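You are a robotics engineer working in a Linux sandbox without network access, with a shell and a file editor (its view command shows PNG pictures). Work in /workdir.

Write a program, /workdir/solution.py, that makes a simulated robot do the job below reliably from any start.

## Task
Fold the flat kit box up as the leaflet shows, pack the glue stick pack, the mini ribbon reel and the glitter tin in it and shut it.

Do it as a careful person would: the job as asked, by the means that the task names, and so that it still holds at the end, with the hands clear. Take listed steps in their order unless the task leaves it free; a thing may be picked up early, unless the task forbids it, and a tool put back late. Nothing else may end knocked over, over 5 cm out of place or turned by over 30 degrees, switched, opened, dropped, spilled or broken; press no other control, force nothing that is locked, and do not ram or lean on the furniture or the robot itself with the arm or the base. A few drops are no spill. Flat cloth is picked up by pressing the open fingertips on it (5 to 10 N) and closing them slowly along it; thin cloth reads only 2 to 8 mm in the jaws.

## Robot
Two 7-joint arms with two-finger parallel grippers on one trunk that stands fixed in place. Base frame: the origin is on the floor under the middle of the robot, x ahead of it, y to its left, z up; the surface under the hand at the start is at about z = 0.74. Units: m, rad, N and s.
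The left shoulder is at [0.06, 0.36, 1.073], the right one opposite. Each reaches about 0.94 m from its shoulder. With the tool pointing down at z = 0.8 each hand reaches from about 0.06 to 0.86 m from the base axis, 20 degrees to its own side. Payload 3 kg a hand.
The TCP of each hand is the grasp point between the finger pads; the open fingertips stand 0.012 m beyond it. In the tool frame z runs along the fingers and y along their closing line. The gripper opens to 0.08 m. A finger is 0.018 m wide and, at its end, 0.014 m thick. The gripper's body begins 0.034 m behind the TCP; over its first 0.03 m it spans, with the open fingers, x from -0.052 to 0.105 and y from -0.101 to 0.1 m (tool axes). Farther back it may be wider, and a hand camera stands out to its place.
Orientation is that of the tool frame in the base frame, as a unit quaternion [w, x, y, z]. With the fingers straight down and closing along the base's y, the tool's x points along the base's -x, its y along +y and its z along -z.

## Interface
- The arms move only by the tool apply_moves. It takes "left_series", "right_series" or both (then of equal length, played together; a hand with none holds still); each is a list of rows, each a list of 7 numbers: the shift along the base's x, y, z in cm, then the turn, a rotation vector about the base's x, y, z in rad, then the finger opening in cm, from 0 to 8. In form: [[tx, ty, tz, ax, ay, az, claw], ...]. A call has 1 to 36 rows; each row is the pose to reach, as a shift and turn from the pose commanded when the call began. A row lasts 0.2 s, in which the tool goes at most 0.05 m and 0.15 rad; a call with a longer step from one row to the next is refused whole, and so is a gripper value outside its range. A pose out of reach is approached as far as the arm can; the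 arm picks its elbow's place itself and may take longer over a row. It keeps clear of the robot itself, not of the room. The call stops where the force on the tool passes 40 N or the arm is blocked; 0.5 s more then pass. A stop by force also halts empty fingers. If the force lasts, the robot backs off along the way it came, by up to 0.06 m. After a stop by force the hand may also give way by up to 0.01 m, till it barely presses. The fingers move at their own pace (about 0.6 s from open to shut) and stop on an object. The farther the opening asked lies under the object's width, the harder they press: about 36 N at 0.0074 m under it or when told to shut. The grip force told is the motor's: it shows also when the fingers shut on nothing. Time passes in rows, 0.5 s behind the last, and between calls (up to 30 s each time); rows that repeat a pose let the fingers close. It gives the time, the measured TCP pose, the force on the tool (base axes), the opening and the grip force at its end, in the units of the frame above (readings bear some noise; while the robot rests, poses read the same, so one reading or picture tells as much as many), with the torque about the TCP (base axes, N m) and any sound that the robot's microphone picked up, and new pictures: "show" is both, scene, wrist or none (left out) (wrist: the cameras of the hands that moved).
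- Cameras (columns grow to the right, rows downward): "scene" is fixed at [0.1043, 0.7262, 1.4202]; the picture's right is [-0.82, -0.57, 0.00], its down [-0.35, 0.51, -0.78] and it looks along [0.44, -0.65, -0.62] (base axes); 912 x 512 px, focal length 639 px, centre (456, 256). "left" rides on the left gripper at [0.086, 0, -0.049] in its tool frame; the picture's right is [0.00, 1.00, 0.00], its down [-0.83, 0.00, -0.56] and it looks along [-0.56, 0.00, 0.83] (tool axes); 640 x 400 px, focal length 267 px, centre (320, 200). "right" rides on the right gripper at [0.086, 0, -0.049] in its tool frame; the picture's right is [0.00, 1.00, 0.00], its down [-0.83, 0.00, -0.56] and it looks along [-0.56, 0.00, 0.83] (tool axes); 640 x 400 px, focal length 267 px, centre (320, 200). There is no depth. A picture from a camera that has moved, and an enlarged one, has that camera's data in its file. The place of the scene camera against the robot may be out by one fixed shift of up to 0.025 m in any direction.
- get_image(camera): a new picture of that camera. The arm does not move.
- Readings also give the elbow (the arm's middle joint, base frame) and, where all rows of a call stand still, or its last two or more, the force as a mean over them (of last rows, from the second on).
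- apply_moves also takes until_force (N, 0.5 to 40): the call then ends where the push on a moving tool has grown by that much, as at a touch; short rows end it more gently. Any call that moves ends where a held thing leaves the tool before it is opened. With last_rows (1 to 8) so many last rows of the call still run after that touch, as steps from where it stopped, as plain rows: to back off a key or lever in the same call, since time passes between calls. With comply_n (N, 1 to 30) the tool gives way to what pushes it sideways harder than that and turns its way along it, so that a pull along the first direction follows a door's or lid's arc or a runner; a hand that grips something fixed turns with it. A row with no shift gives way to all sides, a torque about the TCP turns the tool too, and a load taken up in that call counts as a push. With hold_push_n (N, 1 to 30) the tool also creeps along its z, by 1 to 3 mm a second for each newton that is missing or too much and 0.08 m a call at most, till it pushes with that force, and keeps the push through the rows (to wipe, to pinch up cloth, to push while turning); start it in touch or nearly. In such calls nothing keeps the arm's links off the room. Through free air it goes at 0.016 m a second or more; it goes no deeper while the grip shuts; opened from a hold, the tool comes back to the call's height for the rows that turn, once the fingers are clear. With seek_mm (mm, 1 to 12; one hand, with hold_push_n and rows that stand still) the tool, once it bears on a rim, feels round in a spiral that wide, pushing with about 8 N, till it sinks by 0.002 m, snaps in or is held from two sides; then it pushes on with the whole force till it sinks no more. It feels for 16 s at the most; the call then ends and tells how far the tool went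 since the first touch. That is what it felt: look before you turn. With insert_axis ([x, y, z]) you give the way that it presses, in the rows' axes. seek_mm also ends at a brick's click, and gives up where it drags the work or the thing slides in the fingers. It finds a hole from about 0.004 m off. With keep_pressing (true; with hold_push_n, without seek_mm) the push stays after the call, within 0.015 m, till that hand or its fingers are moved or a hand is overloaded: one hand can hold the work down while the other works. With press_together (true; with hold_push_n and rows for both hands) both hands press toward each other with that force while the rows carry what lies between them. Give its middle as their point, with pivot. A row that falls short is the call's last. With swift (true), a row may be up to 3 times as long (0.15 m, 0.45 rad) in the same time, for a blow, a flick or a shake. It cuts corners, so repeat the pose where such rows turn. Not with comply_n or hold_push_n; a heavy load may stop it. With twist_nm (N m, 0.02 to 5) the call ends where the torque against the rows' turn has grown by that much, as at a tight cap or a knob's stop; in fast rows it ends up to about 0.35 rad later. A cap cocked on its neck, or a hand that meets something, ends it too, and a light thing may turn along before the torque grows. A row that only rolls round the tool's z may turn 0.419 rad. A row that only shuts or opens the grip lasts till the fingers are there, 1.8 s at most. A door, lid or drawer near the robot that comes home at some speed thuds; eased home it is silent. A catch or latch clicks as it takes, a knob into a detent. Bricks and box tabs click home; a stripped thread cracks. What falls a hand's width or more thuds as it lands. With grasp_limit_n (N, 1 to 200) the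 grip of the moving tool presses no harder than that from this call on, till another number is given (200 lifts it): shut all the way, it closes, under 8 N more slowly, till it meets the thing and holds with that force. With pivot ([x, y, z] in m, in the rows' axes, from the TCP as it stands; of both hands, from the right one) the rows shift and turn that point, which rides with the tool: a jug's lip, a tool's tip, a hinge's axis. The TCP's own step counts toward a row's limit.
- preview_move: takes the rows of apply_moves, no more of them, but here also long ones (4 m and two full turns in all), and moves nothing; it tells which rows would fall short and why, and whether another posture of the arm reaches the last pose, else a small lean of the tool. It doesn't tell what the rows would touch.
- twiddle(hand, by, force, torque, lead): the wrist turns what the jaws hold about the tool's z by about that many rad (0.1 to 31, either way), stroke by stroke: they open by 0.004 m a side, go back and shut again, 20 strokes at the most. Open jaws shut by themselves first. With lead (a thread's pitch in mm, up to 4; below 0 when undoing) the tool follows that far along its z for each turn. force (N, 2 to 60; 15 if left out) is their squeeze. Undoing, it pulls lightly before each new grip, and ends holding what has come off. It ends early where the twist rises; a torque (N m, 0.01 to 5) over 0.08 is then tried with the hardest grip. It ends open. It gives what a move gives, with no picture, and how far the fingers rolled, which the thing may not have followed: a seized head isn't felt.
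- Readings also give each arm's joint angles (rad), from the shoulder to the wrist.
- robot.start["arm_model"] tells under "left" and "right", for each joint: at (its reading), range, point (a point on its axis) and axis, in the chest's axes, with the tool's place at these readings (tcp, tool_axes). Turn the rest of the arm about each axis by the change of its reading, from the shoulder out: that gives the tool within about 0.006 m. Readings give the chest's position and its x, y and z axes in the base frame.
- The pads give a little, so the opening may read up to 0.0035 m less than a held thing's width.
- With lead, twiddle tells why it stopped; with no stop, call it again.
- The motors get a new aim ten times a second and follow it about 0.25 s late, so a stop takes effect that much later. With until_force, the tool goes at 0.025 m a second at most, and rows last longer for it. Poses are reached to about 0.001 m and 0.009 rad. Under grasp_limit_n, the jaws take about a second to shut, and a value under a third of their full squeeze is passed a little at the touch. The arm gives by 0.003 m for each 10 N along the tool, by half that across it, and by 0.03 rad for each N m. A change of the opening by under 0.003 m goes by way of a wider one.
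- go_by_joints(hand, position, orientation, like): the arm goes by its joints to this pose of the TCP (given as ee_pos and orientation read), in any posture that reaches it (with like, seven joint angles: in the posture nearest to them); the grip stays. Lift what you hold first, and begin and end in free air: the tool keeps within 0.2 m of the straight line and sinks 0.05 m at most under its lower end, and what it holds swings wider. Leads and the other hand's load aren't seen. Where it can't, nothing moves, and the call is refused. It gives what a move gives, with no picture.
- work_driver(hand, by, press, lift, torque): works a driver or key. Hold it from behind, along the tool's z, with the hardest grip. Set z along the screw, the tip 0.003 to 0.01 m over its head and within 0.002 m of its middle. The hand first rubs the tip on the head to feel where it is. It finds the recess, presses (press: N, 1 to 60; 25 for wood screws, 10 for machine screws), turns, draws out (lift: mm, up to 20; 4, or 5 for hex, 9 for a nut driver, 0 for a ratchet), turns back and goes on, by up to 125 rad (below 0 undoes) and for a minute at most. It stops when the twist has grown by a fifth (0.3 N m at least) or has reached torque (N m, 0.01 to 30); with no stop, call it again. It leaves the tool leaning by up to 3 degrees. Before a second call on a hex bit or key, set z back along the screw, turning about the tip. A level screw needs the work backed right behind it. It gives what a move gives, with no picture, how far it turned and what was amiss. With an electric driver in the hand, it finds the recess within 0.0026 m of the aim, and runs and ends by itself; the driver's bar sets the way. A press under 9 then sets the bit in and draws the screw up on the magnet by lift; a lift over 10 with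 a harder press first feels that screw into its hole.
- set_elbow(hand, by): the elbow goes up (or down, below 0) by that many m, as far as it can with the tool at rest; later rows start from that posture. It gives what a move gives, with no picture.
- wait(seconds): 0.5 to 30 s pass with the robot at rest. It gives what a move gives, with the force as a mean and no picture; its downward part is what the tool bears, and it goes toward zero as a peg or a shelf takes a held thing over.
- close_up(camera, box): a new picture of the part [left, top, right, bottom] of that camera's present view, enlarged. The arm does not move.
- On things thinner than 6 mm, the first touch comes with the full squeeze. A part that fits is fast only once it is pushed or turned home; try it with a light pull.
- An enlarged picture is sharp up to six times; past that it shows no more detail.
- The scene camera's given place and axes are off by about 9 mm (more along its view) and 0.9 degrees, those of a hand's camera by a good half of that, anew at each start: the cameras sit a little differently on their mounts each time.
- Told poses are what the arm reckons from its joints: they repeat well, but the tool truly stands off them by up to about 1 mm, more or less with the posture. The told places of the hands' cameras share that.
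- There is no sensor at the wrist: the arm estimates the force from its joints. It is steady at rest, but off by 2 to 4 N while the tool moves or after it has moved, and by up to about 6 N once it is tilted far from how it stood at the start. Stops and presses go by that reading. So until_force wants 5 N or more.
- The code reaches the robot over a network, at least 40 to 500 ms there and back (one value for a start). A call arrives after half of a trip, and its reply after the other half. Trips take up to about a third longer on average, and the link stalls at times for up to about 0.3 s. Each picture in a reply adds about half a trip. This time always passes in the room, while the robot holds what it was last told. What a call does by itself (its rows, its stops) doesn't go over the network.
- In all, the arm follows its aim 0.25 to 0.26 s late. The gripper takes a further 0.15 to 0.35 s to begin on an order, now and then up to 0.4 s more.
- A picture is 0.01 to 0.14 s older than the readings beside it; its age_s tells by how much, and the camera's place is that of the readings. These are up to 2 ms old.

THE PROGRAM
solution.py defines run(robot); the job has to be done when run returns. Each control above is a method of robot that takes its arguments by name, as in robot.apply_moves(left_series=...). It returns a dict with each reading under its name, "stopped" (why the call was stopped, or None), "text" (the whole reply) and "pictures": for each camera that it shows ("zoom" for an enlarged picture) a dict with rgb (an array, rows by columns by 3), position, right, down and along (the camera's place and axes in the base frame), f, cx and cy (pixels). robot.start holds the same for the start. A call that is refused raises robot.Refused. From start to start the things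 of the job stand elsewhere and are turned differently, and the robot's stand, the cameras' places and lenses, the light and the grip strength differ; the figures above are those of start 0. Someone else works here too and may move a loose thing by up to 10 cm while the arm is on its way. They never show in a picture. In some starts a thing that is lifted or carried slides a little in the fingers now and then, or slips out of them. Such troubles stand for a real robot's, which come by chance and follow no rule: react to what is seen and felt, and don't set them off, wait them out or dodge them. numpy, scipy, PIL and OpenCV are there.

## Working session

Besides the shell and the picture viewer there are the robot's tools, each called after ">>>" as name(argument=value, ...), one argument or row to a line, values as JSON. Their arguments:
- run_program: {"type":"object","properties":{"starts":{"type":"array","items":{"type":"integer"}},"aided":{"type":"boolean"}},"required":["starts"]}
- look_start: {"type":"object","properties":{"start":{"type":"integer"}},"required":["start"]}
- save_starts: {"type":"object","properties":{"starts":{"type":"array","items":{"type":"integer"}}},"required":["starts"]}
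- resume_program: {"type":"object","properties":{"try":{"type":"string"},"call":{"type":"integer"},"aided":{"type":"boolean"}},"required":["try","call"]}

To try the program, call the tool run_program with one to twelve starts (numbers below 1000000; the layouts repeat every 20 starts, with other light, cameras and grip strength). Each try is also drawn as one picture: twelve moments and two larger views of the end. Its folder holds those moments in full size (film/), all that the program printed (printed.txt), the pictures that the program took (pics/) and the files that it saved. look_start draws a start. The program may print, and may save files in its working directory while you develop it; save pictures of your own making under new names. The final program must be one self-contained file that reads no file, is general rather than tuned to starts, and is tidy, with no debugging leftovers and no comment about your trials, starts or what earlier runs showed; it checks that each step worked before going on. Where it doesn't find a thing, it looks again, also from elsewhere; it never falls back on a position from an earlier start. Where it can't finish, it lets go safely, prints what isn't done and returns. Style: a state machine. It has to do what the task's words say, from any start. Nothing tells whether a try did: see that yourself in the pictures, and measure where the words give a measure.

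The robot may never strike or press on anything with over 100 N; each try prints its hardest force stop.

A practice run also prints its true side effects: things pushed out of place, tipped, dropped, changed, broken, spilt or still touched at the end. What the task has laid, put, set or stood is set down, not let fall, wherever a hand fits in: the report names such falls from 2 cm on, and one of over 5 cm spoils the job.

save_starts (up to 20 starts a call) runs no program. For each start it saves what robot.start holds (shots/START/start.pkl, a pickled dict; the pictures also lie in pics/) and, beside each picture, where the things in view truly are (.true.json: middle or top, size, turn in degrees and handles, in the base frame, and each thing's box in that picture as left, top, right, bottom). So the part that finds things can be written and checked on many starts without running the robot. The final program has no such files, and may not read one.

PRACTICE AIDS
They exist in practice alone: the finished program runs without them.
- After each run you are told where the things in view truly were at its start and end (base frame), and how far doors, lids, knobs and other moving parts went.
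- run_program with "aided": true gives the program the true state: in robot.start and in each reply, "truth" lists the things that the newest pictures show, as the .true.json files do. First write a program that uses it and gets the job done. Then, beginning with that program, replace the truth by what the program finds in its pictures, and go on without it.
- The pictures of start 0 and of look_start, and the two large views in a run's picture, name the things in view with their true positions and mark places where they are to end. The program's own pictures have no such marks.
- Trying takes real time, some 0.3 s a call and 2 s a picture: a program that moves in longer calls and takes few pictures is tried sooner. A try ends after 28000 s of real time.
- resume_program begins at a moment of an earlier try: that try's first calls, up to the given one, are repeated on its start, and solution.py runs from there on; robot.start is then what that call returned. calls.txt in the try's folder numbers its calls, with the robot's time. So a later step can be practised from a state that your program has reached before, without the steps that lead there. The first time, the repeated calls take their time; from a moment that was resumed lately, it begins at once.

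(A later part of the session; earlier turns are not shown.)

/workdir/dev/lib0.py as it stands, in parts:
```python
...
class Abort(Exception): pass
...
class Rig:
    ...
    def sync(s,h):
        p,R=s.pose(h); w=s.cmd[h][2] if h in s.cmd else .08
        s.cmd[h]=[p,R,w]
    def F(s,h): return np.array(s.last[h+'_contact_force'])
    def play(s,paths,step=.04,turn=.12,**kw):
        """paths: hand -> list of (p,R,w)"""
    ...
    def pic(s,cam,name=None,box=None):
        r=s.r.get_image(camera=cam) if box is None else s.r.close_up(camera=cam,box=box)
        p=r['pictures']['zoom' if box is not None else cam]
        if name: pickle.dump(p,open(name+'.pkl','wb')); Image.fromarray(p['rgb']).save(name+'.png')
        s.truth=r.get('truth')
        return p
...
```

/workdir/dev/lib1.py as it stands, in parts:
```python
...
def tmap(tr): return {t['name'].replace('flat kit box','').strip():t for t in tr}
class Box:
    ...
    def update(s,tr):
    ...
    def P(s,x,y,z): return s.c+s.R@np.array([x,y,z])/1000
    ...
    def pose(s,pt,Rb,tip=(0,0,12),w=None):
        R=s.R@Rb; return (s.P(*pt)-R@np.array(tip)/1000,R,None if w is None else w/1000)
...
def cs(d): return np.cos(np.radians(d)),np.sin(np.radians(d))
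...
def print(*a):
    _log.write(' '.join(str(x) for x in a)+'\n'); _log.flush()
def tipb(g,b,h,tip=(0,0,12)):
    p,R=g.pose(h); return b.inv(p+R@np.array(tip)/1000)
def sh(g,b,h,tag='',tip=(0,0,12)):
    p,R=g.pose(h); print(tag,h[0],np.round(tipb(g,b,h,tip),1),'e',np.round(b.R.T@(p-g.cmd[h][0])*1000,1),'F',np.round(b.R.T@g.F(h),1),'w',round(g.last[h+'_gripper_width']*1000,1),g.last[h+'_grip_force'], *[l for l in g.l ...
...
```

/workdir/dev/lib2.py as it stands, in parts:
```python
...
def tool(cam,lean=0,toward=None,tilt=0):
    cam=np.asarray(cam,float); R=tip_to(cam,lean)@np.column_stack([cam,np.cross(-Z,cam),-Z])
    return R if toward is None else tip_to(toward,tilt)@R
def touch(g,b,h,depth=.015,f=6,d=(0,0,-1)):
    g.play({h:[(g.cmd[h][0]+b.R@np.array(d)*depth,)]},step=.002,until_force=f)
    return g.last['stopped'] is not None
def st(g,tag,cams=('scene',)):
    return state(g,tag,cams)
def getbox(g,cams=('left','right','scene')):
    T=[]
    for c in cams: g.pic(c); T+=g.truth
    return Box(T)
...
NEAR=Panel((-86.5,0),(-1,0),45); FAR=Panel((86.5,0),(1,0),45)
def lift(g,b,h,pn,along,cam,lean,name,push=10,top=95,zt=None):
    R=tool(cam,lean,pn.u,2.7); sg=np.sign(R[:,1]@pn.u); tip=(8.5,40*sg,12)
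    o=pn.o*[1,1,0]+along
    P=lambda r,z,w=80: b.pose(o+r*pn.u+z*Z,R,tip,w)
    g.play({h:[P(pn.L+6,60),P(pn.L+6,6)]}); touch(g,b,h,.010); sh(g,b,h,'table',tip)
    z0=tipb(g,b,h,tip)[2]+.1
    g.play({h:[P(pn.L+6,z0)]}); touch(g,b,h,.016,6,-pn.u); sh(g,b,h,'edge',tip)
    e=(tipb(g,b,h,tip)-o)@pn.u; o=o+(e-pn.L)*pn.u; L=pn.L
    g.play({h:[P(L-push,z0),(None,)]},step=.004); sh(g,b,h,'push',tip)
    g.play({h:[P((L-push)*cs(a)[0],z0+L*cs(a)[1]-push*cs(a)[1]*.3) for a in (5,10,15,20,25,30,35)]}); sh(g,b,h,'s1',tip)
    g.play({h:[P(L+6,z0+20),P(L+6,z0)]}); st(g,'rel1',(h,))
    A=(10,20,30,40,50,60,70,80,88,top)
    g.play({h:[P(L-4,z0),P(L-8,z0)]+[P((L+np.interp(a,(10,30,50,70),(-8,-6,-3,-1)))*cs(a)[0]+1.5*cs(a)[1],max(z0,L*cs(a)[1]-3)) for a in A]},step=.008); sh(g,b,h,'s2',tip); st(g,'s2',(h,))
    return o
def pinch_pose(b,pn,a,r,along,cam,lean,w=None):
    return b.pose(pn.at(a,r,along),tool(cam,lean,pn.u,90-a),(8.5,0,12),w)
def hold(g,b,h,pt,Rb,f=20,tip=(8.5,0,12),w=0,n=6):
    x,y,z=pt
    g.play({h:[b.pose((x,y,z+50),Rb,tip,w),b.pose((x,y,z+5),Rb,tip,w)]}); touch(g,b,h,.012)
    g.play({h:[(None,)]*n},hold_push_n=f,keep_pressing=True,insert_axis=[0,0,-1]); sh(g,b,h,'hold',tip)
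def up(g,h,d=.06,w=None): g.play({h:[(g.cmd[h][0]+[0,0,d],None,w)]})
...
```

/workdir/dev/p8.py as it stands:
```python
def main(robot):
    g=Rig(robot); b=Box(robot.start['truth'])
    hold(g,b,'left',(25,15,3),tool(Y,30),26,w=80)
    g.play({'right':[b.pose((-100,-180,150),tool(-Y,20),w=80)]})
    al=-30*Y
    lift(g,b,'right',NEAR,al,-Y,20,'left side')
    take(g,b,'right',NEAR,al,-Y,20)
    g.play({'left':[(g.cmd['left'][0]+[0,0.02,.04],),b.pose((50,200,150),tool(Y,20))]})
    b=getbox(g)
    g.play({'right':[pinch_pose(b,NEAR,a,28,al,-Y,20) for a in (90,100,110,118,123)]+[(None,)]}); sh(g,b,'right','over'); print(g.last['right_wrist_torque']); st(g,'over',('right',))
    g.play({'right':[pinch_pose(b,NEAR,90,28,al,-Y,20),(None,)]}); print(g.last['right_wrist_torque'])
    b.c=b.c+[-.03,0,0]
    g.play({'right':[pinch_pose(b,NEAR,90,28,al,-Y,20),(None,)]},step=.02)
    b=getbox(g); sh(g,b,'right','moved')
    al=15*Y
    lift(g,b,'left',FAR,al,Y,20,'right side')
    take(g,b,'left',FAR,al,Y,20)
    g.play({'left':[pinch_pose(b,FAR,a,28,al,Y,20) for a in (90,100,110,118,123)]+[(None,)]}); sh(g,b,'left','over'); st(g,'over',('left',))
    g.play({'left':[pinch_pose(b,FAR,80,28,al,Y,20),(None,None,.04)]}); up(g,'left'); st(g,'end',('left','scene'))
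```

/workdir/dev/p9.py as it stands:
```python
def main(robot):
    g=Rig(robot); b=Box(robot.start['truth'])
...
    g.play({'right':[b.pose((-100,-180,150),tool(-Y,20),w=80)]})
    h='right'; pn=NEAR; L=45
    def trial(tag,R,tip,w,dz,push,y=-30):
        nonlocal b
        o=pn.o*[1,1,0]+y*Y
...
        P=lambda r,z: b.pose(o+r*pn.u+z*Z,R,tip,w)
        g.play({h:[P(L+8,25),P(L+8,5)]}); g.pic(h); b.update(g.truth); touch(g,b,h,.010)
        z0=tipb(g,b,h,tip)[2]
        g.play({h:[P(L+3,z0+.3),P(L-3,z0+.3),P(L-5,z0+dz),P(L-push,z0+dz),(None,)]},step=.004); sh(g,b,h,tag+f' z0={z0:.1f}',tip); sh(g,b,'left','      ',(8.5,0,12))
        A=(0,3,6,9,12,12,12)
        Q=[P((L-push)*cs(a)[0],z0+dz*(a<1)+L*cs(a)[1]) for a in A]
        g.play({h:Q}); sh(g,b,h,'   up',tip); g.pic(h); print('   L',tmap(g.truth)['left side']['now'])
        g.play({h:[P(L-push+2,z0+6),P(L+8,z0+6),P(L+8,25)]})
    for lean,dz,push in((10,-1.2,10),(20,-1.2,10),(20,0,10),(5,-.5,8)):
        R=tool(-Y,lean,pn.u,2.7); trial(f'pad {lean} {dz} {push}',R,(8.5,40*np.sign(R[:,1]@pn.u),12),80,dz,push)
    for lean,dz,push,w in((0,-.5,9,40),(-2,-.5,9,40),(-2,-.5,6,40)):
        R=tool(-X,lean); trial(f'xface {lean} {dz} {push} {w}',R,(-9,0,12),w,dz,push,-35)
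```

```bash
cd /workdir; cut -c1-150 $(dev/last)log.txt
```

```text
hold l [24.9 15.   2.9] e [0. 0. 0.] F [-3.7 -1.2 23.5] w 80.0 0.0
pad 10 0 11 z0=2.1 r [-126.3  -30.2    1.8] e [-5.8  0.2 -0.5] F [-14.6  -0.5   3. ] w 80.1 0.0
   up r [-125.   -30.5    8.9] e [-5.3 -0.2 -2.7] F [-13.3  -0.5  -1.5] w 80.0 0.6
   L 9.4
NOTE ['stopped in row 9 (left hand): the force on the tool passed its limit at 40 N (the readings are from after the stop); the commanded pose is now 
pad 10 -1.2 11 z0=1.5 r [-129.5  -29.3    2.1] e [0. 0. 0.] F [ 0.  -0.5  1.2] w 80.0 0.0
   up r [-119.5  -30.3   10. ] e [ 0.3 -0.4 -0.9] F [ 0.1 -0.1  0.5] w 80.0 0.2
   L 0.2
pad 20 -1.2 11 z0=1.4 r [-121.   -29.7    1.8] e [-0.4  0.1  1.3] F [-5.1  0.4  3.4] w 80.0 0.0
   up r [-119.6  -30.4   10.4] e [ 0.  -0.3 -0.1] F [-0.8 -0.1  1.2] w 80.0 0.0
   L 0.1
xface 0 -0.5 11 40 z0=1.1 r [-121.   -14.1    1.1] e [-0.5  0.9  0.5] F [-2.3  2.5  2.5] w 40.2 0.9
   up r [-119.8  -15.    10.2] e [ 0.   0.1 -0.3] F [ 0.1  1.5 -0.2] w 40.0 0.1
   L 0.3
xface -2 -0.5 11 40 z0=0.9 r [-120.9  -14.7    1. ] e [-0.4  0.3  0.6] F [-3.8 -0.5  2.3] w 40.0 0.1
   up r [-119.9  -15.4   10.7] e [-0.2 -0.3  0.5] F [-1.1 -0.1 -1.3] w 40.0 0.0
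   L 0.6
xface -2 -0.5 7 40 z0=1.1 r [-125.2  -14.7    1. ] e [-0.7  0.2  0.4] F [-4.9  1.1  2. ] w 40.0 0.1
NOTE ['right hand out of reach, approached as far as the arm can: row 5 (row 5: the arm would meet the other arm; short by 0.005 m and 0.0 rad)']
ABORT
```

```bash
cd /workdir; python3 - <<'EOF'
s=open('dev/p9.py').read()
s=s.replace("tool(Y,30),26,w=80)","tool(Y,30),20,w=80)")
s=s.replace("sh(g,b,h,tag+f' z0={z0:.1f}',tip)","sh(g,b,h,tag+f' z0={z0:.1f}',tip); sh(g,b,'left','      ',(8.5,0,12))")
s=s.replace("        o=pn.o*[1,1,0]+y*Y\n","        o=pn.o*[1,1,0]+y*Y\n        if g.F('left')[2]<12: up(g,'left',.02); hold(g,b,'left',(25,15,3),tool(Y,30),20,w=80)\n")
s=s.replace("((10,0,11),(10,-1.2,11),(20,-1.2,11))","((10,-1.2,10),(20,-1.2,10),(20,0,10),(5,-.5,8))")
s=s.replace("((0,-.5,11,40),(-2,-.5,11,40),(-2,-.5,7,40),(-5,-.5,11,0))","((0,-.5,9,40),(-2,-.5,9,40),(-2,-.5,6,40))").replace("w,dz,push,-15)","w,dz,push,-35)")
open('dev/p9.py','w').write(s)
EOF
dev/mk dev/p9.py
```

```text
(no output)
```

>>> run_program(
  starts=[1],
  aided=true,
)

```text
start 1: the program ran to its end; ended at 77 s after 53 calls; force stops 0; side effects: kit box is still touched; picture: runs/026_start1/film.png
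truly, at the start (base frame, m): flat kit box middle [0.463, 0.198, 0.741], turned -1.0 degrees; glue stick pack middle [0.617, -0.156, 0.752], turned 163.0 degrees; flat kit box inside top [0.463, 0.2, 0.743], turned -1.0 degrees; mini ribbon reel middle [0.581, -0.303, 0.753], turned 174.0 degrees; glitter tin middle [0.567, -0.217, 0.753], turned 149.0 degrees; box leaflet middle [0.797, 0.219, 0.873], turned -96.0 degrees; order tray middle [0.59, -0.226, 0.746], turned 159.0 degrees; flat kit box right side middle [0.572, 0.197, 0.741], turned to 0.0 degrees (shut 90.0, open 0.0); flat kit box right back ear middle [0.572, 0.301, 0.741], turned to 0.0 degrees (shut 90.0, open 0.0); flat kit box right front ear middle [0.57, 0.091, 0.741], turned to -0.0 degrees (shut 90.0, open 0.0); flat kit box back wall middle [0.464, 0.303, 0.741], turned to -0.0 degrees (shut 90.0, open 0.0); flat kit box front wall middle [0.461, 0.094, 0.741], turned to -0.0 degrees (shut 90.0, open 0.0); flat kit box right lid wing middle [0.564, 0.404, 0.741], turned to 0.0 degrees (shut 90.0, open 0.0); flat kit box wall top middle [0.461, 0.068, 0.741], turned to -0.0 degrees (shut 90.0, open 0.0); flat kit box inner wall middle [0.461, 0.043, 0.741], turned to -0.0 degrees (shut 90.0, open 0.0); purple t-shirt middle [0.832, -0.255, 0.776], its own corners (two of the hem, then the upper outer ends) [[0.832, -0.175, 0.742], [0.843, -0.248, 0.742], [0.74, -0.302, 0.741], [0.915, -0.2, 0.741]], the middle of its top edge [0.819, -0.337, 0.745], 19% lying open
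truly, at the end (base frame, m): flat kit box middle [0.47, 0.2, 0.741], turned 1.0 degrees; glue stick pack middle [0.617, -0.156, 0.752], turned 163.0 degrees; flat kit box left side middle [0.361, 0.199, 0.742], turned to 0.5 degrees (shut 90.0, open 0.0); flat kit box left front ear middle [0.362, 0.092, 0.742], turned to 0.0 degrees (shut 90.0, open 0.0); flat kit box right side middle [0.579, 0.201, 0.742], turned to 0.1 degrees (shut 90.0, open 0.0); flat kit box back wall middle [0.469, 0.304, 0.741], turned to 0.1 degrees (shut 90.0, open 0.0); flat kit box front wall middle [0.471, 0.096, 0.741], turned to 0.0 degrees (shut 90.0, open 0.0); flat kit box right back ear middle [0.578, 0.305, 0.742], turned to 0.1 degrees (shut 90.0, open 0.0); flat kit box wall top middle [0.471, 0.07, 0.742], turned to -0.0 degrees (shut 90.0, open 0.0); flat kit box right front ear middle [0.58, 0.095, 0.742], turned to -0.0 degrees (shut 90.0, open 0.0); flat kit box left back ear middle [0.36, 0.303, 0.742], turned to 0.1 degrees (shut 90.0, open 0.0); flat kit box inner wall middle [0.471, 0.045, 0.742], turned to -0.0 degrees (shut 90.0, open 0.0); flat kit box lid middle [0.468, 0.403, 0.742], turned to -0.1 degrees (shut 90.0, open 0.0); flat kit box right lid wing middle [0.567, 0.407, 0.742], turned to 0.0 degrees (shut 90.0, open 0.0); flat kit box left lid wing middle [0.368, 0.405, 0.742], turned to -0.0 degrees (shut 90.0, open 0.0); flat kit box lid flap middle [0.467, 0.498, 0.741], turned to 0.0 degrees (shut 90.0, open 0.0)
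truly, parts that move: flat kit box right side turns from 90 (shut) to 0 (open) degrees: 0 at the start, 0 to 0.1 on the way, 0.1 at the end; flat kit box right back ear turns from 90 (shut) to 0 (open) degrees: 0 at the start, 0 to 0.1 on the way, 0.1 at the end; flat kit box right front ear turns from 90 (shut) to 0 (open) degrees: -0 at the start, -0 to -0 on the way, -0 at the end; flat kit box back wall turns from 90 (shut) to 0 (open) degrees: -0 at the start, -0 to 0.1 on the way, 0.1 at the end; flat kit box front wall turns from 90 (shut) to 0 (open) degrees: -0 at the start, -0 to -0 on the way, 0 at the end; flat kit box right lid wing turns from 90 (shut) to 0 (open) degrees: 0 at the start, 0 to 0 on the way, 0 at the end; flat kit box wall top turns from 90 (shut) to 0 (open) degrees: -0 at the start, -0 to -0 on the way, -0 at the end; flat kit box inner wall turns from 90 (shut) to 0 (open) degrees: -0 at the start, -0 to -0 on the way, -0 at the end
```

```bash
cd /workdir; cut -c1-150 $(dev/last)log.txt
```

```text
hold l [24.9 15.   3. ] e [0. 0. 0.] F [-3.  -1.  20.5] w 80.0 0.0
pad 10 -1.2 10 z0=1.7 r [-126.9  -29.9    1.6] e [-5.2  0.5  0.5] F [-14.1  -2.    5.6] w 80.0 0.1
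       l [27.5 16.   3.1] e [3.  0.8 0.1] F [ 4.8 -1.1 21. ] w 80.0 0.1
   up r [-125.8  -30.1    9.5] e [-5.   0.2 -1.9] F [-11.9   0.3  -1.9] w 80.0 0.5
   L 9.9
pad 20 -1.2 10 z0=1.6 r [-130.1  -29.4    1.4] e [-8.4  1.1  0.4] F [-18.1  -3.7   8.1] w 80.1 0.6
       l [24.3 15.1  3. ] e [3.6 0.9 0. ] F [ 7.  -1.2 19.7] w 80.0 0.2
   up r [-128.   -29.7    8.6] e [-7.1  0.7 -2.8] F [-13.4  -0.7  -0.5] w 80.1 0.3
   L 9.5
pad 20 0 10 z0=1.6 r [-130.   -29.7    1.6] e [-8.4  0.8 -0.5] F [-17.9  -5.4   5.4] w 80.1 0.1
       l [23.7 14.9  3.1] e [4.6 1.3 0.1] F [ 9.  -0.9 18.9] w 79.7 0.1
   up r [-129.   -29.8    8.8] e [-8.1  0.6 -2.6] F [-15.1  -0.8  -0.5] w 80.1 0.1
   L 9.0
pad 5 -0.5 8 z0=1.7 r [-130.5  -29.8    1.7] e [-6.9  0.4  0.1] F [-15.4  -0.7   3.7] w 80.1 0.2
       l [23.3 15.3  3. ] e [4.6 1.7 0. ] F [ 8.1 -0.8 19.8] w 79.7 0.1
   up r [-129.6  -29.9    8.8] e [-6.8  0.1 -2.5] F [-13.8  -0.   -1.3] w 80.1 0.2
   L 9.3
xface 0 -0.5 9 40 z0=1.0 r [-130.5  -35.4    1. ] e [-7.9 -0.4  0.6] F [-20.2  -5.4   8.6] w 40.0 0.0
       l [23.7 15.   2.8] e [ 4.6  1.4 -0.2] F [ 8.5 -0.3 18.9] w 79.7 0.1
   up r [-128.4  -35.5    8. ] e [-6.6 -0.5 -2.2] F [-14.4  -2.1  -2.6] w 40.0 0.0
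   L 9.0
xface -2 -0.5 9 40 z0=1.0 r [-131.   -35.4    1.2] e [-8.4 -0.4  0.8] F [-17.9  -5.    6.5] w 39.8 0.1
       l [22.8 14.6  3.1] e [4.9 1.8 0.1] F [ 7.6  0.3 19.4] w 79.7 0.1
   up r [-129.9  -35.5    7.6] e [-8.  -0.4 -2.7] F [-15.4  -2.4  -1.6] w 39.8 0.0
   L 8.2
xface -2 -0.5 6 40 z0=1.0 r [-131.   -35.     0.8] e [-5.4  0.   0.4] F [-13.8  -2.6   6. ] w 39.6 0.0
       l [22.8 14.6  3.1] e [5.  1.8 0.1] F [ 6.9  1.4 19.5] w 79.6 0.2
   up r [-130.3  -35.2    8.2] e [-5.6 -0.2 -2. ] F [-11.7   0.5  -1.9] w 39.9 0.1
   L 9.0
```

```bash
cd /workdir; python3 - <<'EOF'
s=open('dev/lib2.py').read()
a=s.index("    g.play({h:[P(L-push,z0),(None,)]},step=.004)"); e=s.index("    A=(10,20,30,40,50,60,70,80,88,top)")
s=s[:a]+'''    g.play({h:[P(L-push,z0-.5),(None,)]},step=.004); sh(g,b,h,'push',tip)
    g.play({h:[P(L*cs(a)[0]-push,z0+L*cs(a)[1]) for a in range(3,40,3)]}); sh(g,b,h,'s1',tip)
    g.play({h:[P(L+6,z0+20),P(L+6,z0)]}); T=st(g,'rel1',(h,))
    if T[name]['now']<4: raise Abort()
'''+s[e:]
s=s.replace("push=10,top","push=14,top")
open('dev/lib2.py','w').write(s)
s=open('dev/p8.py').read()
s=s.replace("tool(Y,30),26,w=80)","tool(Y,30),21,w=80)")
open('dev/p8.py','w').write(s)
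EOF
dev/mk dev/p8.py
```

```text
(no output)
```

>>> run_program(
  starts=[1],
  aided=true,
)

```text
start 1: the program ran to its end; ended at 23 s after 12 calls; force stops 0; side effects: kit box is still touched; picture: runs/027_start1/film.png
truly, at the start (base frame, m): flat kit box middle [0.463, 0.198, 0.741], turned -1.0 degrees; glue stick pack middle [0.617, -0.156, 0.752], turned 163.0 degrees; flat kit box inside top [0.463, 0.2, 0.743], turned -1.0 degrees; mini ribbon reel middle [0.581, -0.303, 0.753], turned 174.0 degrees; glitter tin middle [0.567, -0.217, 0.753], turned 149.0 degrees; box leaflet middle [0.797, 0.219, 0.873], turned -96.0 degrees; order tray middle [0.59, -0.226, 0.746], turned 159.0 degrees; flat kit box right side middle [0.572, 0.197, 0.741], turned to 0.0 degrees (shut 90.0, open 0.0); flat kit box right back ear middle [0.572, 0.301, 0.741], turned to 0.0 degrees (shut 90.0, open 0.0); flat kit box right front ear middle [0.57, 0.091, 0.741], turned to -0.0 degrees (shut 90.0, open 0.0); flat kit box back wall middle [0.464, 0.303, 0.741], turned to -0.0 degrees (shut 90.0, open 0.0); flat kit box front wall middle [0.461, 0.094, 0.741], turned to -0.0 degrees (shut 90.0, open 0.0); flat kit box right lid wing middle [0.564, 0.404, 0.741], turned to 0.0 degrees (shut 90.0, open 0.0); flat kit box wall top middle [0.461, 0.068, 0.741], turned to -0.0 degrees (shut 90.0, open 0.0); flat kit box inner wall middle [0.461, 0.043, 0.741], turned to -0.0 degrees (shut 90.0, open 0.0); purple t-shirt middle [0.832, -0.255, 0.776], its own corners (two of the hem, then the upper outer ends) [[0.832, -0.175, 0.742], [0.843, -0.248, 0.742], [0.74, -0.302, 0.741], [0.915, -0.2, 0.741]], the middle of its top edge [0.819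, -0.337, 0.745], 19% lying open
truly, at the end (base frame, m): flat kit box middle [0.467, 0.2, 0.741], turned 0.0 degrees; glue stick pack middle [0.617, -0.156, 0.752], turned 163.0 degrees; flat kit box inside top [0.467, 0.201, 0.743], turned 0.0 degrees; flat kit box left side middle [0.358, 0.2, 0.742], turned to 0.1 degrees (shut 90.0, open 0.0); flat kit box left front ear middle [0.358, 0.093, 0.742], turned to 0.0 degrees (shut 90.0, open 0.0); flat kit box right side middle [0.576, 0.199, 0.742], turned to 0.1 degrees (shut 90.0, open 0.0); flat kit box back wall middle [0.467, 0.304, 0.741], turned to 0.1 degrees (shut 90.0, open 0.0); flat kit box front wall middle [0.467, 0.095, 0.741], turned to -0.0 degrees (shut 90.0, open 0.0); flat kit box right back ear middle [0.576, 0.303, 0.742], turned to 0.1 degrees (shut 90.0, open 0.0); flat kit box left back ear middle [0.358, 0.303, 0.742], turned to 0.1 degrees (shut 90.0, open 0.0); flat kit box right front ear middle [0.576, 0.093, 0.742], turned to -0.0 degrees (shut 90.0, open 0.0); flat kit box lid middle [0.467, 0.403, 0.742], turned to -0.1 degrees (shut 90.0, open 0.0); flat kit box right lid wing middle [0.567, 0.406, 0.742], turned to 0.0 degrees (shut 90.0, open 0.0); flat kit box left lid wing middle [0.368, 0.406, 0.742], turned to -0.0 degrees (shut 90.0, open 0.0); flat kit box lid flap middle [0.467, 0.497, 0.742], turned to -0.0 degrees (shut 90.0, open 0.0); box leaflet middle [0.797, 0.219, 0.873], turned -96.0 degrees
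truly, parts that move: flat kit box right side turns from 90 (shut) to 0 (open) degrees: 0 at the start, 0 to 0.1 on the way, 0.1 at the end; flat kit box right back ear turns from 90 (shut) to 0 (open) degrees: 0 at the start, 0 to 0.1 on the way, 0.1 at the end; flat kit box right front ear turns from 90 (shut) to 0 (open) degrees: -0 at the start, -0 to -0 on the way, -0 at the end; flat kit box back wall turns from 90 (shut) to 0 (open) degrees: -0 at the start, -0 to 0.1 on the way, 0.1 at the end; flat kit box front wall turns from 90 (shut) to 0 (open) degrees: -0 at the start, -0 to -0 on the way, -0 at the end; flat kit box right lid wing turns from 90 (shut) to 0 (open) degrees: 0 at the start, 0 to 0 on the way, 0 at the end; flat kit box wall top turns from 90 (shut) to 0 (open) degrees: -0 at the start, -0 to -0 on the way, -0 at the end; flat kit box inner wall turns from 90 (shut) to 0 (open) degrees: -0 at the start, -0 to -0 on the way, -0 at the end
```

```bash
cd /workdir; cut -c1-150 $(dev/last)log.txt
```

```text
hold l [24.5 15.1  2.9] e [0. 0. 0.] F [-2.8 -1.9 22.5] w 80.0 0.0
table r [-137.9  -30.3    1.8] e [0. 0. 0.] F [-1.   0.4  1.8] w 80.0 0.1
edge r [-134.1  -29.7    1.9] e [0. 0. 0.] F [-0.6  0.6  1. ] w 80.0 0.1
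push r [-126.   -29.9    1.8] e [-5.8  0.4 -0.1] F [-13.2  -2.1   3.1] w 80.0 0.2
s1 r [-110.5  -30.    30.2] e [-0.4 -0.  -0.1] F [-1.5 -0.2  0.2] w 80.0 0.0
## rel1 [0.467, 0.2, 0.741] 0.0 0 L=0 R=0 lf=0 rf=-0 lb=0 rb=0 F=-0 T=-0 I=-0 B=0 Lid=-0
ABORT
```

```bash
cd /workdir; cat > dev/layout.py <<'EOF'
import json,glob,numpy as np,cv2
def things(s):
    T={}
    for f in glob.glob(f'shots/{s}/pics/*.true.json'):
        for t in json.load(open(f))['things']: T[t['name']]=t
    return T
def R2(d): c,s=np.cos(np.radians(d)),np.sin(np.radians(d)); return np.array([[c,-s],[s,c]])
def rect(t): return np.array(t['centre'][:2])+(np.array([[1,1],[1,-1],[-1,-1],[-1,1]])*np.array(t['size'][:2])/2)@R2(t['yaw']).T
half=[(83,-177),(83,-133),(89,-137),(130,-137),(131,130),(89,130),(120,170),(120,258),(79,279),(68,316)]
OUT=np.array(half+[(-x,y) for x,y in half[::-1]])/1000
if __name__=='__main__':
    tiles=[]
    for s in range(20):
        T=things(s); b=T['flat kit box']; im=np.full((300,400,3),255,np.uint8)
        px=lambda p:np.int32(np.c_[(0.8-p[:,1])*300,(1.1-p[:,0])*300])
        o=np.array(b['centre'][:2])+OUT@R2(b['yaw']).T
        cv2.polylines(im,[px(o)],True,(150,100,0),1)
        info=''
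        for n,t in T.items():
            if n in('box leaflet','order tray','glue stick pack','mini ribbon reel','glitter tin'):
                cv2.polylines(im,[px(rect(t))],True,(0,0,200),1)
            if 'shirt' in n: cv2.polylines(im,[px(np.array(t['corners'])[:,:2])],True,(200,0,200),1)
        if 'box leaflet' in T:
            q=(rect(T['box leaflet'])-b['centre'][:2])@R2(b['yaw']); q=q[np.argsort(q[:,0])[:2]]*1000
            q=q[np.argsort(q[:,1])]
            info=f"leaf gap@0 {np.interp(0,q[:,1],q[:,0])-131:.0f} relyaw {T['box leaflet']['yaw']+90-b['yaw']:.0f} by {q[0,1]:.0f}..{q[1,1]:.0f}"
        if 'order tray' in T:
            q=rect(T['order tray']); P=np.vstack([np.linspace(q[i],q[(i+1)%4],30) for i in range(4)]); P=(P-b['centre'][:2])@R2(b['yaw'])*1000
            m=abs(P[:,0])<130
            if m.any(): info+=f" traygap {-177-P[m,1].max():.0f}"
        print(s,b['centre'][:2],b['yaw'],info)
        cv2.line(im,(0,270),(400,270),(0,0,0)); cv2.line(im,(240,0),(240,300),(200,200,200)); cv2.putText(im,str(s),(5,20),0,.6,(0,0,0),2); tiles.append(im)
    cv2.imwrite('pics/layouts.png',np.vstack([np.hstack(tiles[i:i+5]) for i in range(0,20,5)])[:,:,::-1])
EOF
python3 dev/layout.py
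```

```text
0 [0.576, 0.163] -14.0 leaf gap@0 -6 relyaw 27 by 145..232
1 [0.463, 0.198] -1.0 leaf gap@0 103 relyaw -5 by -174..244 traygap 100
2 [0.544, 0.27] 16.0  traygap 65
3 [0.448, 0.187] 24.0 leaf gap@0 132 relyaw -8 by -226..190 traygap -16
4 [0.465, 0.021] 2.0 leaf gap@0 36 relyaw -15 by -224..182 traygap 23
5 [0.431, 0.222] 6.0 leaf gap@0 88 relyaw -16 by -235..169 traygap 102
6 [0.409, 0.144] -22.0 leaf gap@0 47 relyaw 28 by 280..371 traygap 33
7 [0.587, 0.119] 1.0  traygap 30
8 [0.389, 0.14] -34.0 
9 [0.578, 0.288] 3.0  traygap 36
10 [0.451, 0.236] 16.0 leaf gap@0 117 relyaw -15 by -231..175 traygap 2
11 [0.486, 0.048] 24.0  traygap -27
12 [0.407, 0.204] -27.0 leaf gap@0 33 relyaw 27 by 193..281 traygap 127
13 [0.499, 0.187] -36.0 
14 [0.627, 0.156] 0.0  traygap 3
15 [0.462, 0.21] -3.0 
16 [0.566, 0.186] -19.0  traygap 81
17 [0.489, 0.244] 15.0  traygap 101
18 [0.531, 0.182] 21.0  traygap 31
19 [0.423, 0.216] -9.0 leaf gap@0 85 relyaw 8 by -119..297 traygap 25
```

View /workdir/pics/layouts.png

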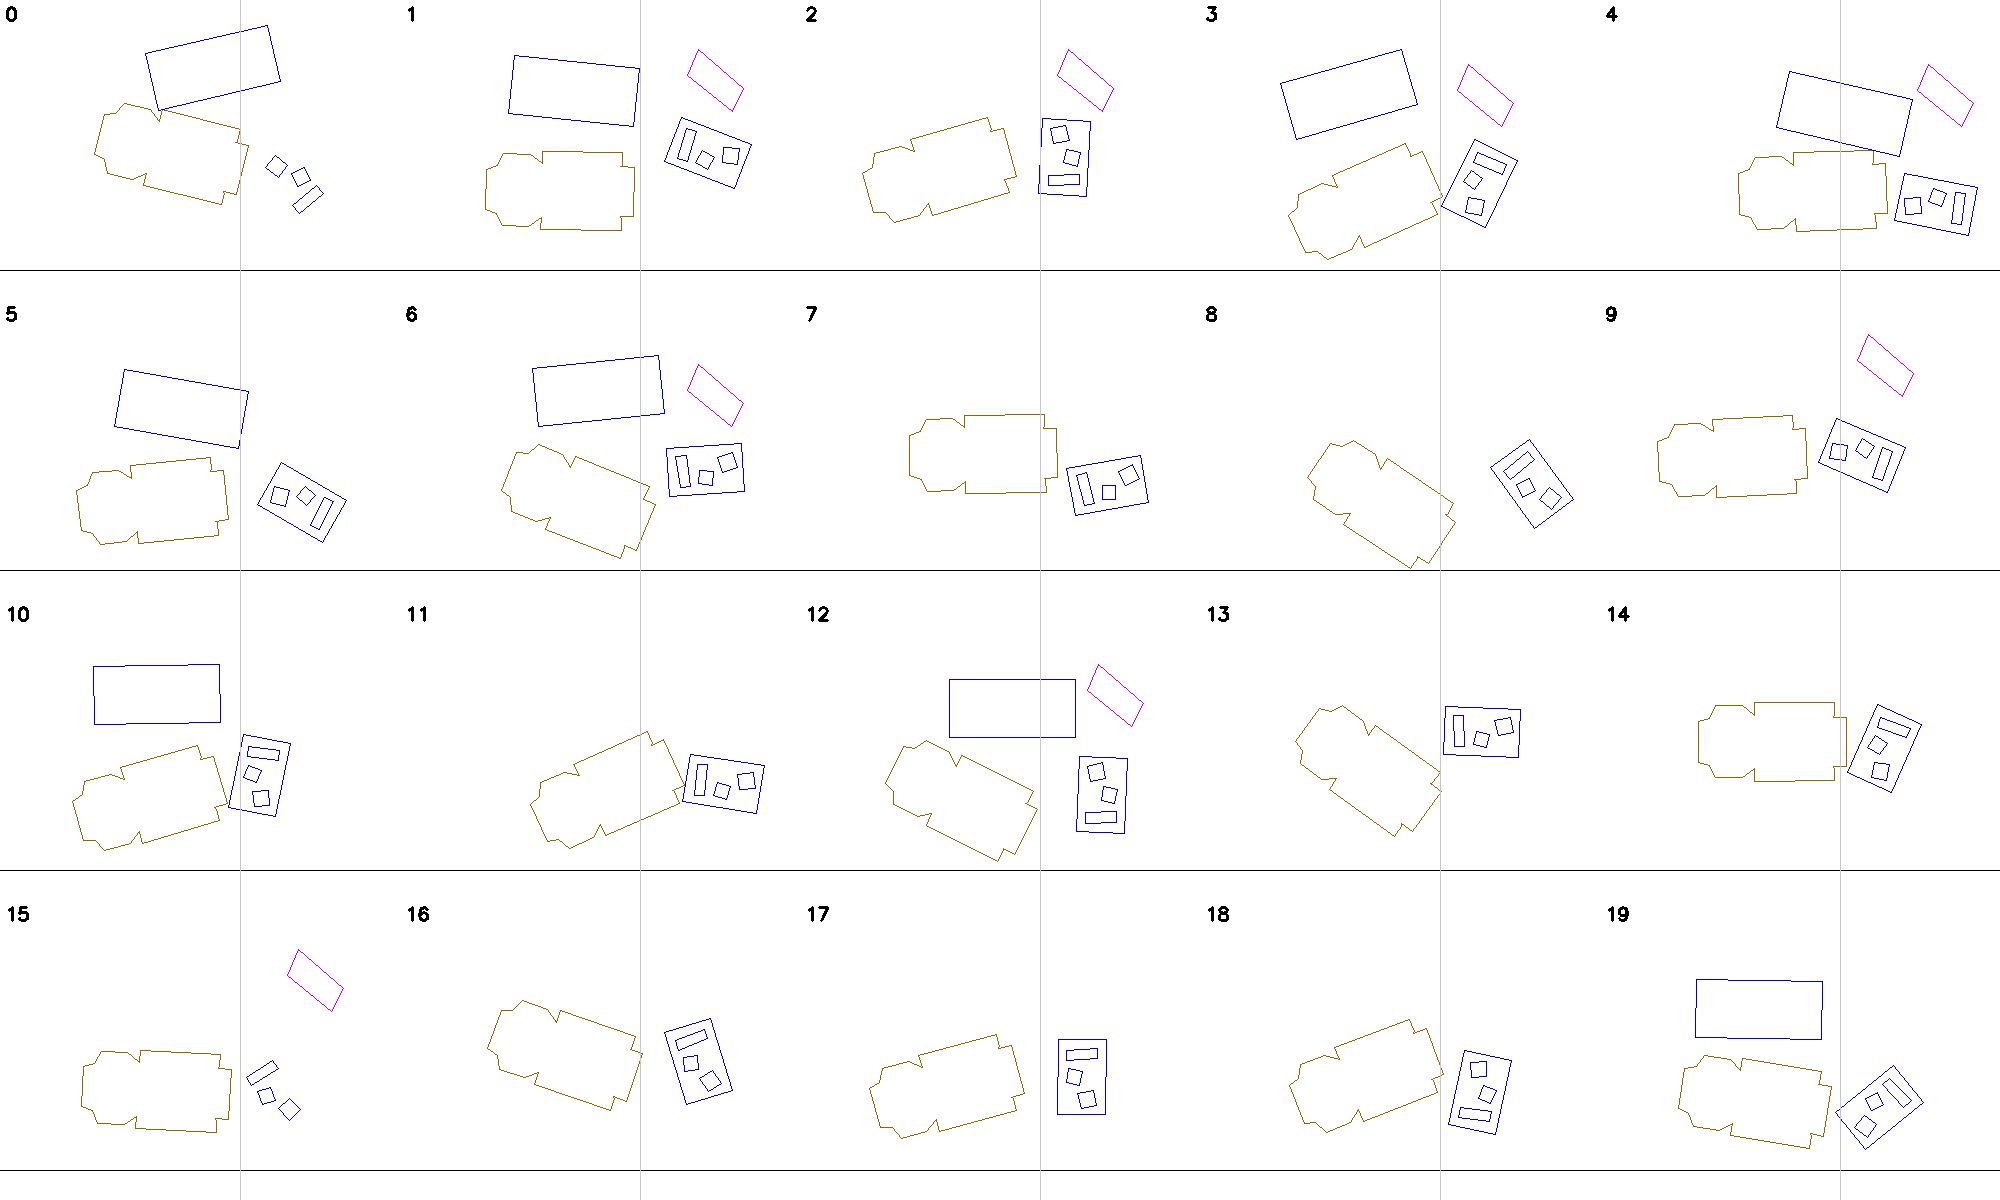

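```bash
cd /workdir; cat > dev/p9.py <<'EOF'
def main(robot):
    g=Rig(robot); b=Box(robot.start['truth'])
    hold(g,b,'left',(25,20,3),tool(Y,32),20,w=80)
    g.play({'right':[b.pose((-100,-180,150),tool(-Y,20),w=80)]})
    h='right'; pn=NEAR; L=45
    def trials(tag,R,tip,w,y):
      z0=None; out=[]
      for N in (13,10,8,6):
        o=pn.o*[1,1,0]+y*Y
        if g.F('left')[2]<12: up(g,'left',.02); hold(g,b,'left',(25,20,3),tool(Y,32),20,w=80)
        P=lambda r,z: b.pose(o+r*pn.u+z*Z,R,tip,w)
        g.play({h:[P(L+6,15),P(L+6,5)]}); g.pic(h); b.update(g.truth)
        if z0 is None: touch(g,b,h,.010); z0=tipb(g,b,h,tip)[2]
        g.play({h:[P(L+3,z0),P(L-1,z0)]},step=.004)
        ax=list(-b.R@pn.u)
        g.play({h:[(None,)]*8},hold_push_n=N,insert_axis=ax,keep_pressing=False) if 0 else None
        p0,R0,_=g.cmd[h]
        g.play({h:[(p0,)]*10+[(p0+[0,0,z/1000],) for z in (2,4,6,8,10,10,10)]},hold_push_n=N,insert_axis=ax)
        t=tipb(g,b,h,tip); F=b.R.T@g.F(h); g.pic(h)
        out.append(f"N{N}: z{t[2]:.1f} F{F[0]:.0f},{F[1]:.0f},{F[2]:.0f} L{tmap(g.truth)['left side']['now']:.1f}")
        g.play({h:[P(L+6,z0+7),P(L+6,15)]})
      print(tag,f'z0 {z0:.1f}',' | '.join(out))
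    for lean,y in((20,-30),(10,-30),(0,-50)):
        R=tool(-Y,lean,pn.u,2.7); trials(f'pad {lean}',R,(8.5,40*np.sign(R[:,1]@pn.u),12),80,y)
    for lean,w in((0,40),(-2,0)):
        R=tool(-X,lean); trials(f'xface {lean} {w}',R,(-9,0,12),w,-35)
EOF
dev/mk dev/p9.py
```

```text
(no output)
```

>>> run_program(
  starts=[1],
  aided=true,
)

```text
start 1: the program ran to its end; ended at 189 s after 129 calls; force stops 0; side effects: kit box is still touched; picture: runs/028_start1/film.png
truly, at the start (base frame, m): flat kit box middle [0.463, 0.198, 0.741], turned -1.0 degrees; glue stick pack middle [0.617, -0.156, 0.752], turned 163.0 degrees; flat kit box inside top [0.463, 0.2, 0.743], turned -1.0 degrees; mini ribbon reel middle [0.581, -0.303, 0.753], turned 174.0 degrees; glitter tin middle [0.567, -0.217, 0.753], turned 149.0 degrees; box leaflet middle [0.797, 0.219, 0.873], turned -96.0 degrees; order tray middle [0.59, -0.226, 0.746], turned 159.0 degrees; flat kit box right side middle [0.572, 0.197, 0.741], turned to 0.0 degrees (shut 90.0, open 0.0); flat kit box right back ear middle [0.572, 0.301, 0.741], turned to 0.0 degrees (shut 90.0, open 0.0); flat kit box right front ear middle [0.57, 0.091, 0.741], turned to -0.0 degrees (shut 90.0, open 0.0); flat kit box back wall middle [0.464, 0.303, 0.741], turned to -0.0 degrees (shut 90.0, open 0.0); flat kit box front wall middle [0.461, 0.094, 0.741], turned to -0.0 degrees (shut 90.0, open 0.0); flat kit box right lid wing middle [0.564, 0.404, 0.741], turned to 0.0 degrees (shut 90.0, open 0.0); flat kit box wall top middle [0.461, 0.068, 0.741], turned to -0.0 degrees (shut 90.0, open 0.0); flat kit box inner wall middle [0.461, 0.043, 0.741], turned to -0.0 degrees (shut 90.0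, open 0.0); purple t-shirt middle [0.832, -0.255, 0.776], its own corners (two of the hem, then the upper outer ends) [[0.832, -0.175, 0.742], [0.843, -0.248, 0.742], [0.74, -0.302, 0.741], [0.915, -0.2, 0.741]], the middle of its top edge [0.819, -0.337, 0.745], 19% lying open
truly, at the end (base frame, m): flat kit box middle [0.468, 0.199, 0.741], turned 0.0 degrees; glue stick pack middle [0.617, -0.156, 0.752], turned 163.0 degrees; flat kit box left side middle [0.358, 0.199, 0.742], turned to 0.9 degrees (shut 90.0, open 0.0); flat kit box left front ear middle [0.359, 0.092, 0.742], turned to 0.1 degrees (shut 90.0, open 0.0); flat kit box right side middle [0.577, 0.2, 0.742], turned to 0.1 degrees (shut 90.0, open 0.0); flat kit box back wall middle [0.467, 0.303, 0.741], turned to 0.1 degrees (shut 90.0, open 0.0); flat kit box right back ear middle [0.576, 0.303, 0.742], turned to 0.1 degrees (shut 90.0, open 0.0); flat kit box front wall middle [0.468, 0.095, 0.742], turned to 0.0 degrees (shut 90.0, open 0.0); flat kit box left back ear middle [0.358, 0.302, 0.742], turned to 0.3 degrees (shut 90.0, open 0.0); flat kit box wall top middle [0.468, 0.069, 0.742], turned to -0.0 degrees (shut 90.0, open 0.0); flat kit box right front ear middle [0.577, 0.093, 0.742], turned to -0.0 degrees (shut 90.0, open 0.0); flat kit box inner wall middle [0.468, 0.044, 0.742], turned to -0.0 degrees (shut 90.0, open 0.0); flat kit box lid middle [0.467, 0.402, 0.742], turned to -0.1 degrees (shut 90.0, open 0.0); flat kit box right lid wing middle [0.566, 0.406, 0.742], turned to 0.0 degrees (shut 90.0, open 0.0); flat kit box left lid wing middle [0.367, 0.405, 0.742], turned to -0.0 degrees (shut 90.0, open 0.0); flat kit box lid flap middle [0.466, 0.497, 0.742],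 turned to 0.0 degrees (shut 90.0, open 0.0)
truly, parts that move: flat kit box right side turns from 90 (shut) to 0 (open) degrees: 0 at the start, 0 to 0.1 on the way, 0.1 at the end; flat kit box right back ear turns from 90 (shut) to 0 (open) degrees: 0 at the start, 0 to 0.1 on the way, 0.1 at the end; flat kit box right front ear turns from 90 (shut) to 0 (open) degrees: -0 at the start, -0 to -0 on the way, -0 at the end; flat kit box back wall turns from 90 (shut) to 0 (open) degrees: -0 at the start, -0 to 0.1 on the way, 0.1 at the end; flat kit box front wall turns from 90 (shut) to 0 (open) degrees: -0 at the start, -0 to -0 on the way, 0 at the end; flat kit box right lid wing turns from 90 (shut) to 0 (open) degrees: 0 at the start, 0 to 0 on the way, 0 at the end; flat kit box wall top turns from 90 (shut) to 0 (open) degrees: -0 at the start, -0 to -0 on the way, -0 at the end; flat kit box inner wall turns from 90 (shut) to 0 (open) degrees: -0 at the start, -0 to -0 on the way, -0 at the end
```

```bash
cd /workdir; cut -c1-190 $(dev/last)log.txt | uniq -w 30
```

```text
hold l [24.8 20.1  2.9] e [0. 0. 0.] F [-2.7 -0.9 20. ] w 79.7 0.0
pad 20 z0 1.9 N13: z9.4 F-11,-1,-0 L9.9 | N10: z14.5 F0,-1,1 L0.0 | N8: z12.0 F-2,1,0 L0.6 | N6: z11.5 F-2,1,1 L0.5
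pad 10 z0 1.8 N13: z8.8 F-13,-1,-2 L9.6 | N10: z14.3 F-0,0,1 L0.0 | N8: z11.4 F-2,-0,1 L0.6 | N6: z11.9 F0,-1,1 L1.1
pad 0 z0 1.4 N13: z9.4 F-11,1,-1 L10.4 | N10: z13.6 F-1,0,0 L0.0 | N8: z11.6 F0,1,0 L0.8 | N6: z11.1 F-0,1,-0 L1.2
xface 0 40 z0 1.3 N13: z9.6 F-13,-2,-1 L11.6 | N10: z13.1 F0,-0,0 L0.0 | N8: z9.8 F-7,1,-2 L9.0 | N6: z12.8 F-2,1,-1 L0.0
xface -2 0 z0 0.9 N13: z8.9 F-12,0,-2 L9.8 | N10: z12.5 F-1,1,-1 L0.0 | N8: z9.2 F-8,1,-2 L7.8 | N6: z13.0 F-1,2,0 L0.9
```

```bash
cd /workdir; python3 - <<'EOF'
s=open('dev/lib2.py').read()
a=s.index("def lift("); e=s.index("def pinch_pose")
s=s[:a]+'''def pry(g,b,h,pn,along,name,cam_out=True,N=16,w=40,top=38):
    R=tool(pn.u,0) if cam_out else tool(-pn.u,0); tip=(-9 if cam_out else 9,0,12); L=pn.L
    o=pn.o*[1,1,0]+along
    P=lambda r,z: b.pose(o+r*pn.u+z*Z,R,tip,w)
    g.play({h:[P(L+7,60),P(L+7,5)]}); touch(g,b,h,.010); sh(g,b,h,'table',tip)
    p0=g.cmd[h][0].copy(); u=b.R@pn.u
    rows=[(p0-u*.004,),(p0-u*.008,),(p0-u*.011,)]+[(p0-u*.013,)]*7+[(p0-u*.013+L/1000*((cs(a)[0]-1)*u+cs(a)[1]*Z),) for a in np.arange(3,top+1,3.5)]
    g.play({h:rows},hold_push_n=N,insert_axis=list(-u)); sh(g,b,h,'s1',tip); print(g.notes)
    p=g.cmd[h][0]; g.play({h:[(p+u*.03,),(p+u*.03+.03*Z,),(None,)]}); g.sync(h); T=st(g,'rel1',(h,))
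    if T[name]['now']<4: raise Abort()
def lift(g,b,h,pn,along,cam,lean,name,top=95):
    R=tool(cam,lean,pn.u,2.7); sg=np.sign(R[:,1]@pn.u); tip=(8.5,40*sg,12); L=pn.L
    o=pn.o*[1,1,0]+along
    P=lambda r,z,w=80: b.pose(o+r*pn.u+z*Z,R,tip,w)
    z0=4
    g.play({h:[P(L+8,60),P(L+8,z0)]})
    A=(15,20,30,40,50,60,70,80,88,top)
    g.play({h:[P(L-4,z0)]+[P(L*cs(a)[0]+1.5*cs(a)[1]-np.interp(a,(15,30,50,70),(7,6,4,2)),max(z0,L*cs(a)[1]-5)) for a in A]},step=.008); sh(g,b,h,'s2',tip); st(g,'s2',(h,))
'''+s[e:]
open('dev/lib2.py','w').write(s)
s=open('dev/p8.py').read()
s=s.replace("(25,15,3),tool(Y,30),21,w=80)","(25,20,3),tool(Y,30),21,w=80)")
s=s.replace("    g.play({'right':[b.pose((-100,-180,150),tool(-Y,20),w=80)]})\n","    g.play({'right':[b.pose((-140,-180,150),tool(-X,0),w=40)]})\n    pry(g,b,'right',NEAR,-35*Y,'left side'); b=getbox(g,('right',))\n")
s=s.replace("    al=15*Y\n","    al=15*Y\n    pry(g,b,'left',FAR,30*Y,'right side',False,N=18); b=getbox(g,('left',))\n")
open('dev/p8.py','w').write(s)
EOF
dev/mk dev/p8.py
```

```text
(no output)
```

>>> run_program(
  starts=[1],
  aided=true,
)

```text
start 1: the program ran to its end; ended at 22 s after 9 calls; force stops 0; side effects: kit box is still touched; picture: runs/029_start1/film.png
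truly, at the start (base frame, m): flat kit box middle [0.463, 0.198, 0.741], turned -1.0 degrees; glue stick pack middle [0.617, -0.156, 0.752], turned 163.0 degrees; flat kit box inside top [0.463, 0.2, 0.743], turned -1.0 degrees; mini ribbon reel middle [0.581, -0.303, 0.753], turned 174.0 degrees; glitter tin middle [0.567, -0.217, 0.753], turned 149.0 degrees; box leaflet middle [0.797, 0.219, 0.873], turned -96.0 degrees; order tray middle [0.59, -0.226, 0.746], turned 159.0 degrees; flat kit box right side middle [0.572, 0.197, 0.741], turned to 0.0 degrees (shut 90.0, open 0.0); flat kit box right back ear middle [0.572, 0.301, 0.741], turned to 0.0 degrees (shut 90.0, open 0.0); flat kit box right front ear middle [0.57, 0.091, 0.741], turned to -0.0 degrees (shut 90.0, open 0.0); flat kit box back wall middle [0.464, 0.303, 0.741], turned to -0.0 degrees (shut 90.0, open 0.0); flat kit box front wall middle [0.461, 0.094, 0.741], turned to -0.0 degrees (shut 90.0, open 0.0); flat kit box right lid wing middle [0.564, 0.404, 0.741], turned to 0.0 degrees (shut 90.0, open 0.0); flat kit box wall top middle [0.461, 0.068, 0.741], turned to -0.0 degrees (shut 90.0, open 0.0); flat kit box inner wall middle [0.461, 0.043, 0.741], turned to -0.0 degrees (shut 90.0, open 0.0); purple t-shirt middle [0.832, -0.255, 0.776], its own corners (two of the hem, then the upper outer ends) [[0.832, -0.175, 0.742], [0.843, -0.248, 0.742], [0.74, -0.302, 0.741], [0.915, -0.2, 0.741]], the middle of its top edge [0.819, -0.337, 0.745], 19% lying open
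truly, at the end (base frame, m): flat kit box middle [0.47, 0.2, 0.741], turned 0.0 degrees; glue stick pack middle [0.617, -0.156, 0.752], turned 163.0 degrees; flat kit box inside top [0.47, 0.202, 0.743], turned 0.0 degrees; flat kit box left side middle [0.361, 0.199, 0.743], turned to 3.8 degrees (shut 90.0, open 0.0); flat kit box right side middle [0.579, 0.201, 0.742], turned to 0.2 degrees (shut 90.0, open 0.0); flat kit box back wall middle [0.469, 0.304, 0.741], turned to 0.1 degrees (shut 90.0, open 0.0); flat kit box left front ear middle [0.362, 0.092, 0.743], turned to 0.2 degrees (shut 90.0, open 0.0); flat kit box right back ear middle [0.578, 0.304, 0.742], turned to 0.2 degrees (shut 90.0, open 0.0); flat kit box front wall middle [0.471, 0.096, 0.742], turned to 0.1 degrees (shut 90.0, open 0.0); flat kit box wall top middle [0.471, 0.07, 0.742], turned to 0.0 degrees (shut 90.0, open 0.0); flat kit box right front ear middle [0.58, 0.094, 0.742], turned to -0.0 degrees (shut 90.0, open 0.0); flat kit box left back ear middle [0.36, 0.303, 0.743], turned to 0.1 degrees (shut 90.0, open 0.0); flat kit box inner wall middle [0.471, 0.044, 0.742], turned to 0.0 degrees (shut 90.0, open 0.0); flat kit box lid middle [0.468, 0.403, 0.742], turned to -0.1 degrees (shut 90.0, open 0.0); flat kit box right lid wing middle [0.568, 0.407, 0.742], turned to 0.0 degrees (shut 90.0, open 0.0); flat kit box left lid wing middle [0.369, 0.405, 0.742], turned to -0.0 degrees (shut 90.0, open 0.0)
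truly, parts that move: flat kit box right side turns from 90 (shut) to 0 (open) degrees: 0 at the start, 0 to 0.2 on the way, 0.2 at the end; flat kit box right back ear turns from 90 (shut) to 0 (open) degrees: 0 at the start, 0 to 0.2 on the way, 0.2 at the end; flat kit box right front ear turns from 90 (shut) to 0 (open) degrees: -0 at the start, -0 to -0 on the way, -0 at the end; flat kit box back wall turns from 90 (shut) to 0 (open) degrees: -0 at the start, -0 to 0.1 on the way, 0.1 at the end; flat kit box front wall turns from 90 (shut) to 0 (open) degrees: -0 at the start, -0 to 0.1 on the way, 0.1 at the end; flat kit box right lid wing turns from 90 (shut) to 0 (open) degrees: 0 at the start, 0 to 0 on the way, 0 at the end; flat kit box wall top turns from 90 (shut) to 0 (open) degrees: -0 at the start, -0 to -0 on the way, 0 at the end; flat kit box inner wall turns from 90 (shut) to 0 (open) degrees: -0 at the start, -0 to -0 on the way, 0 at the end
```

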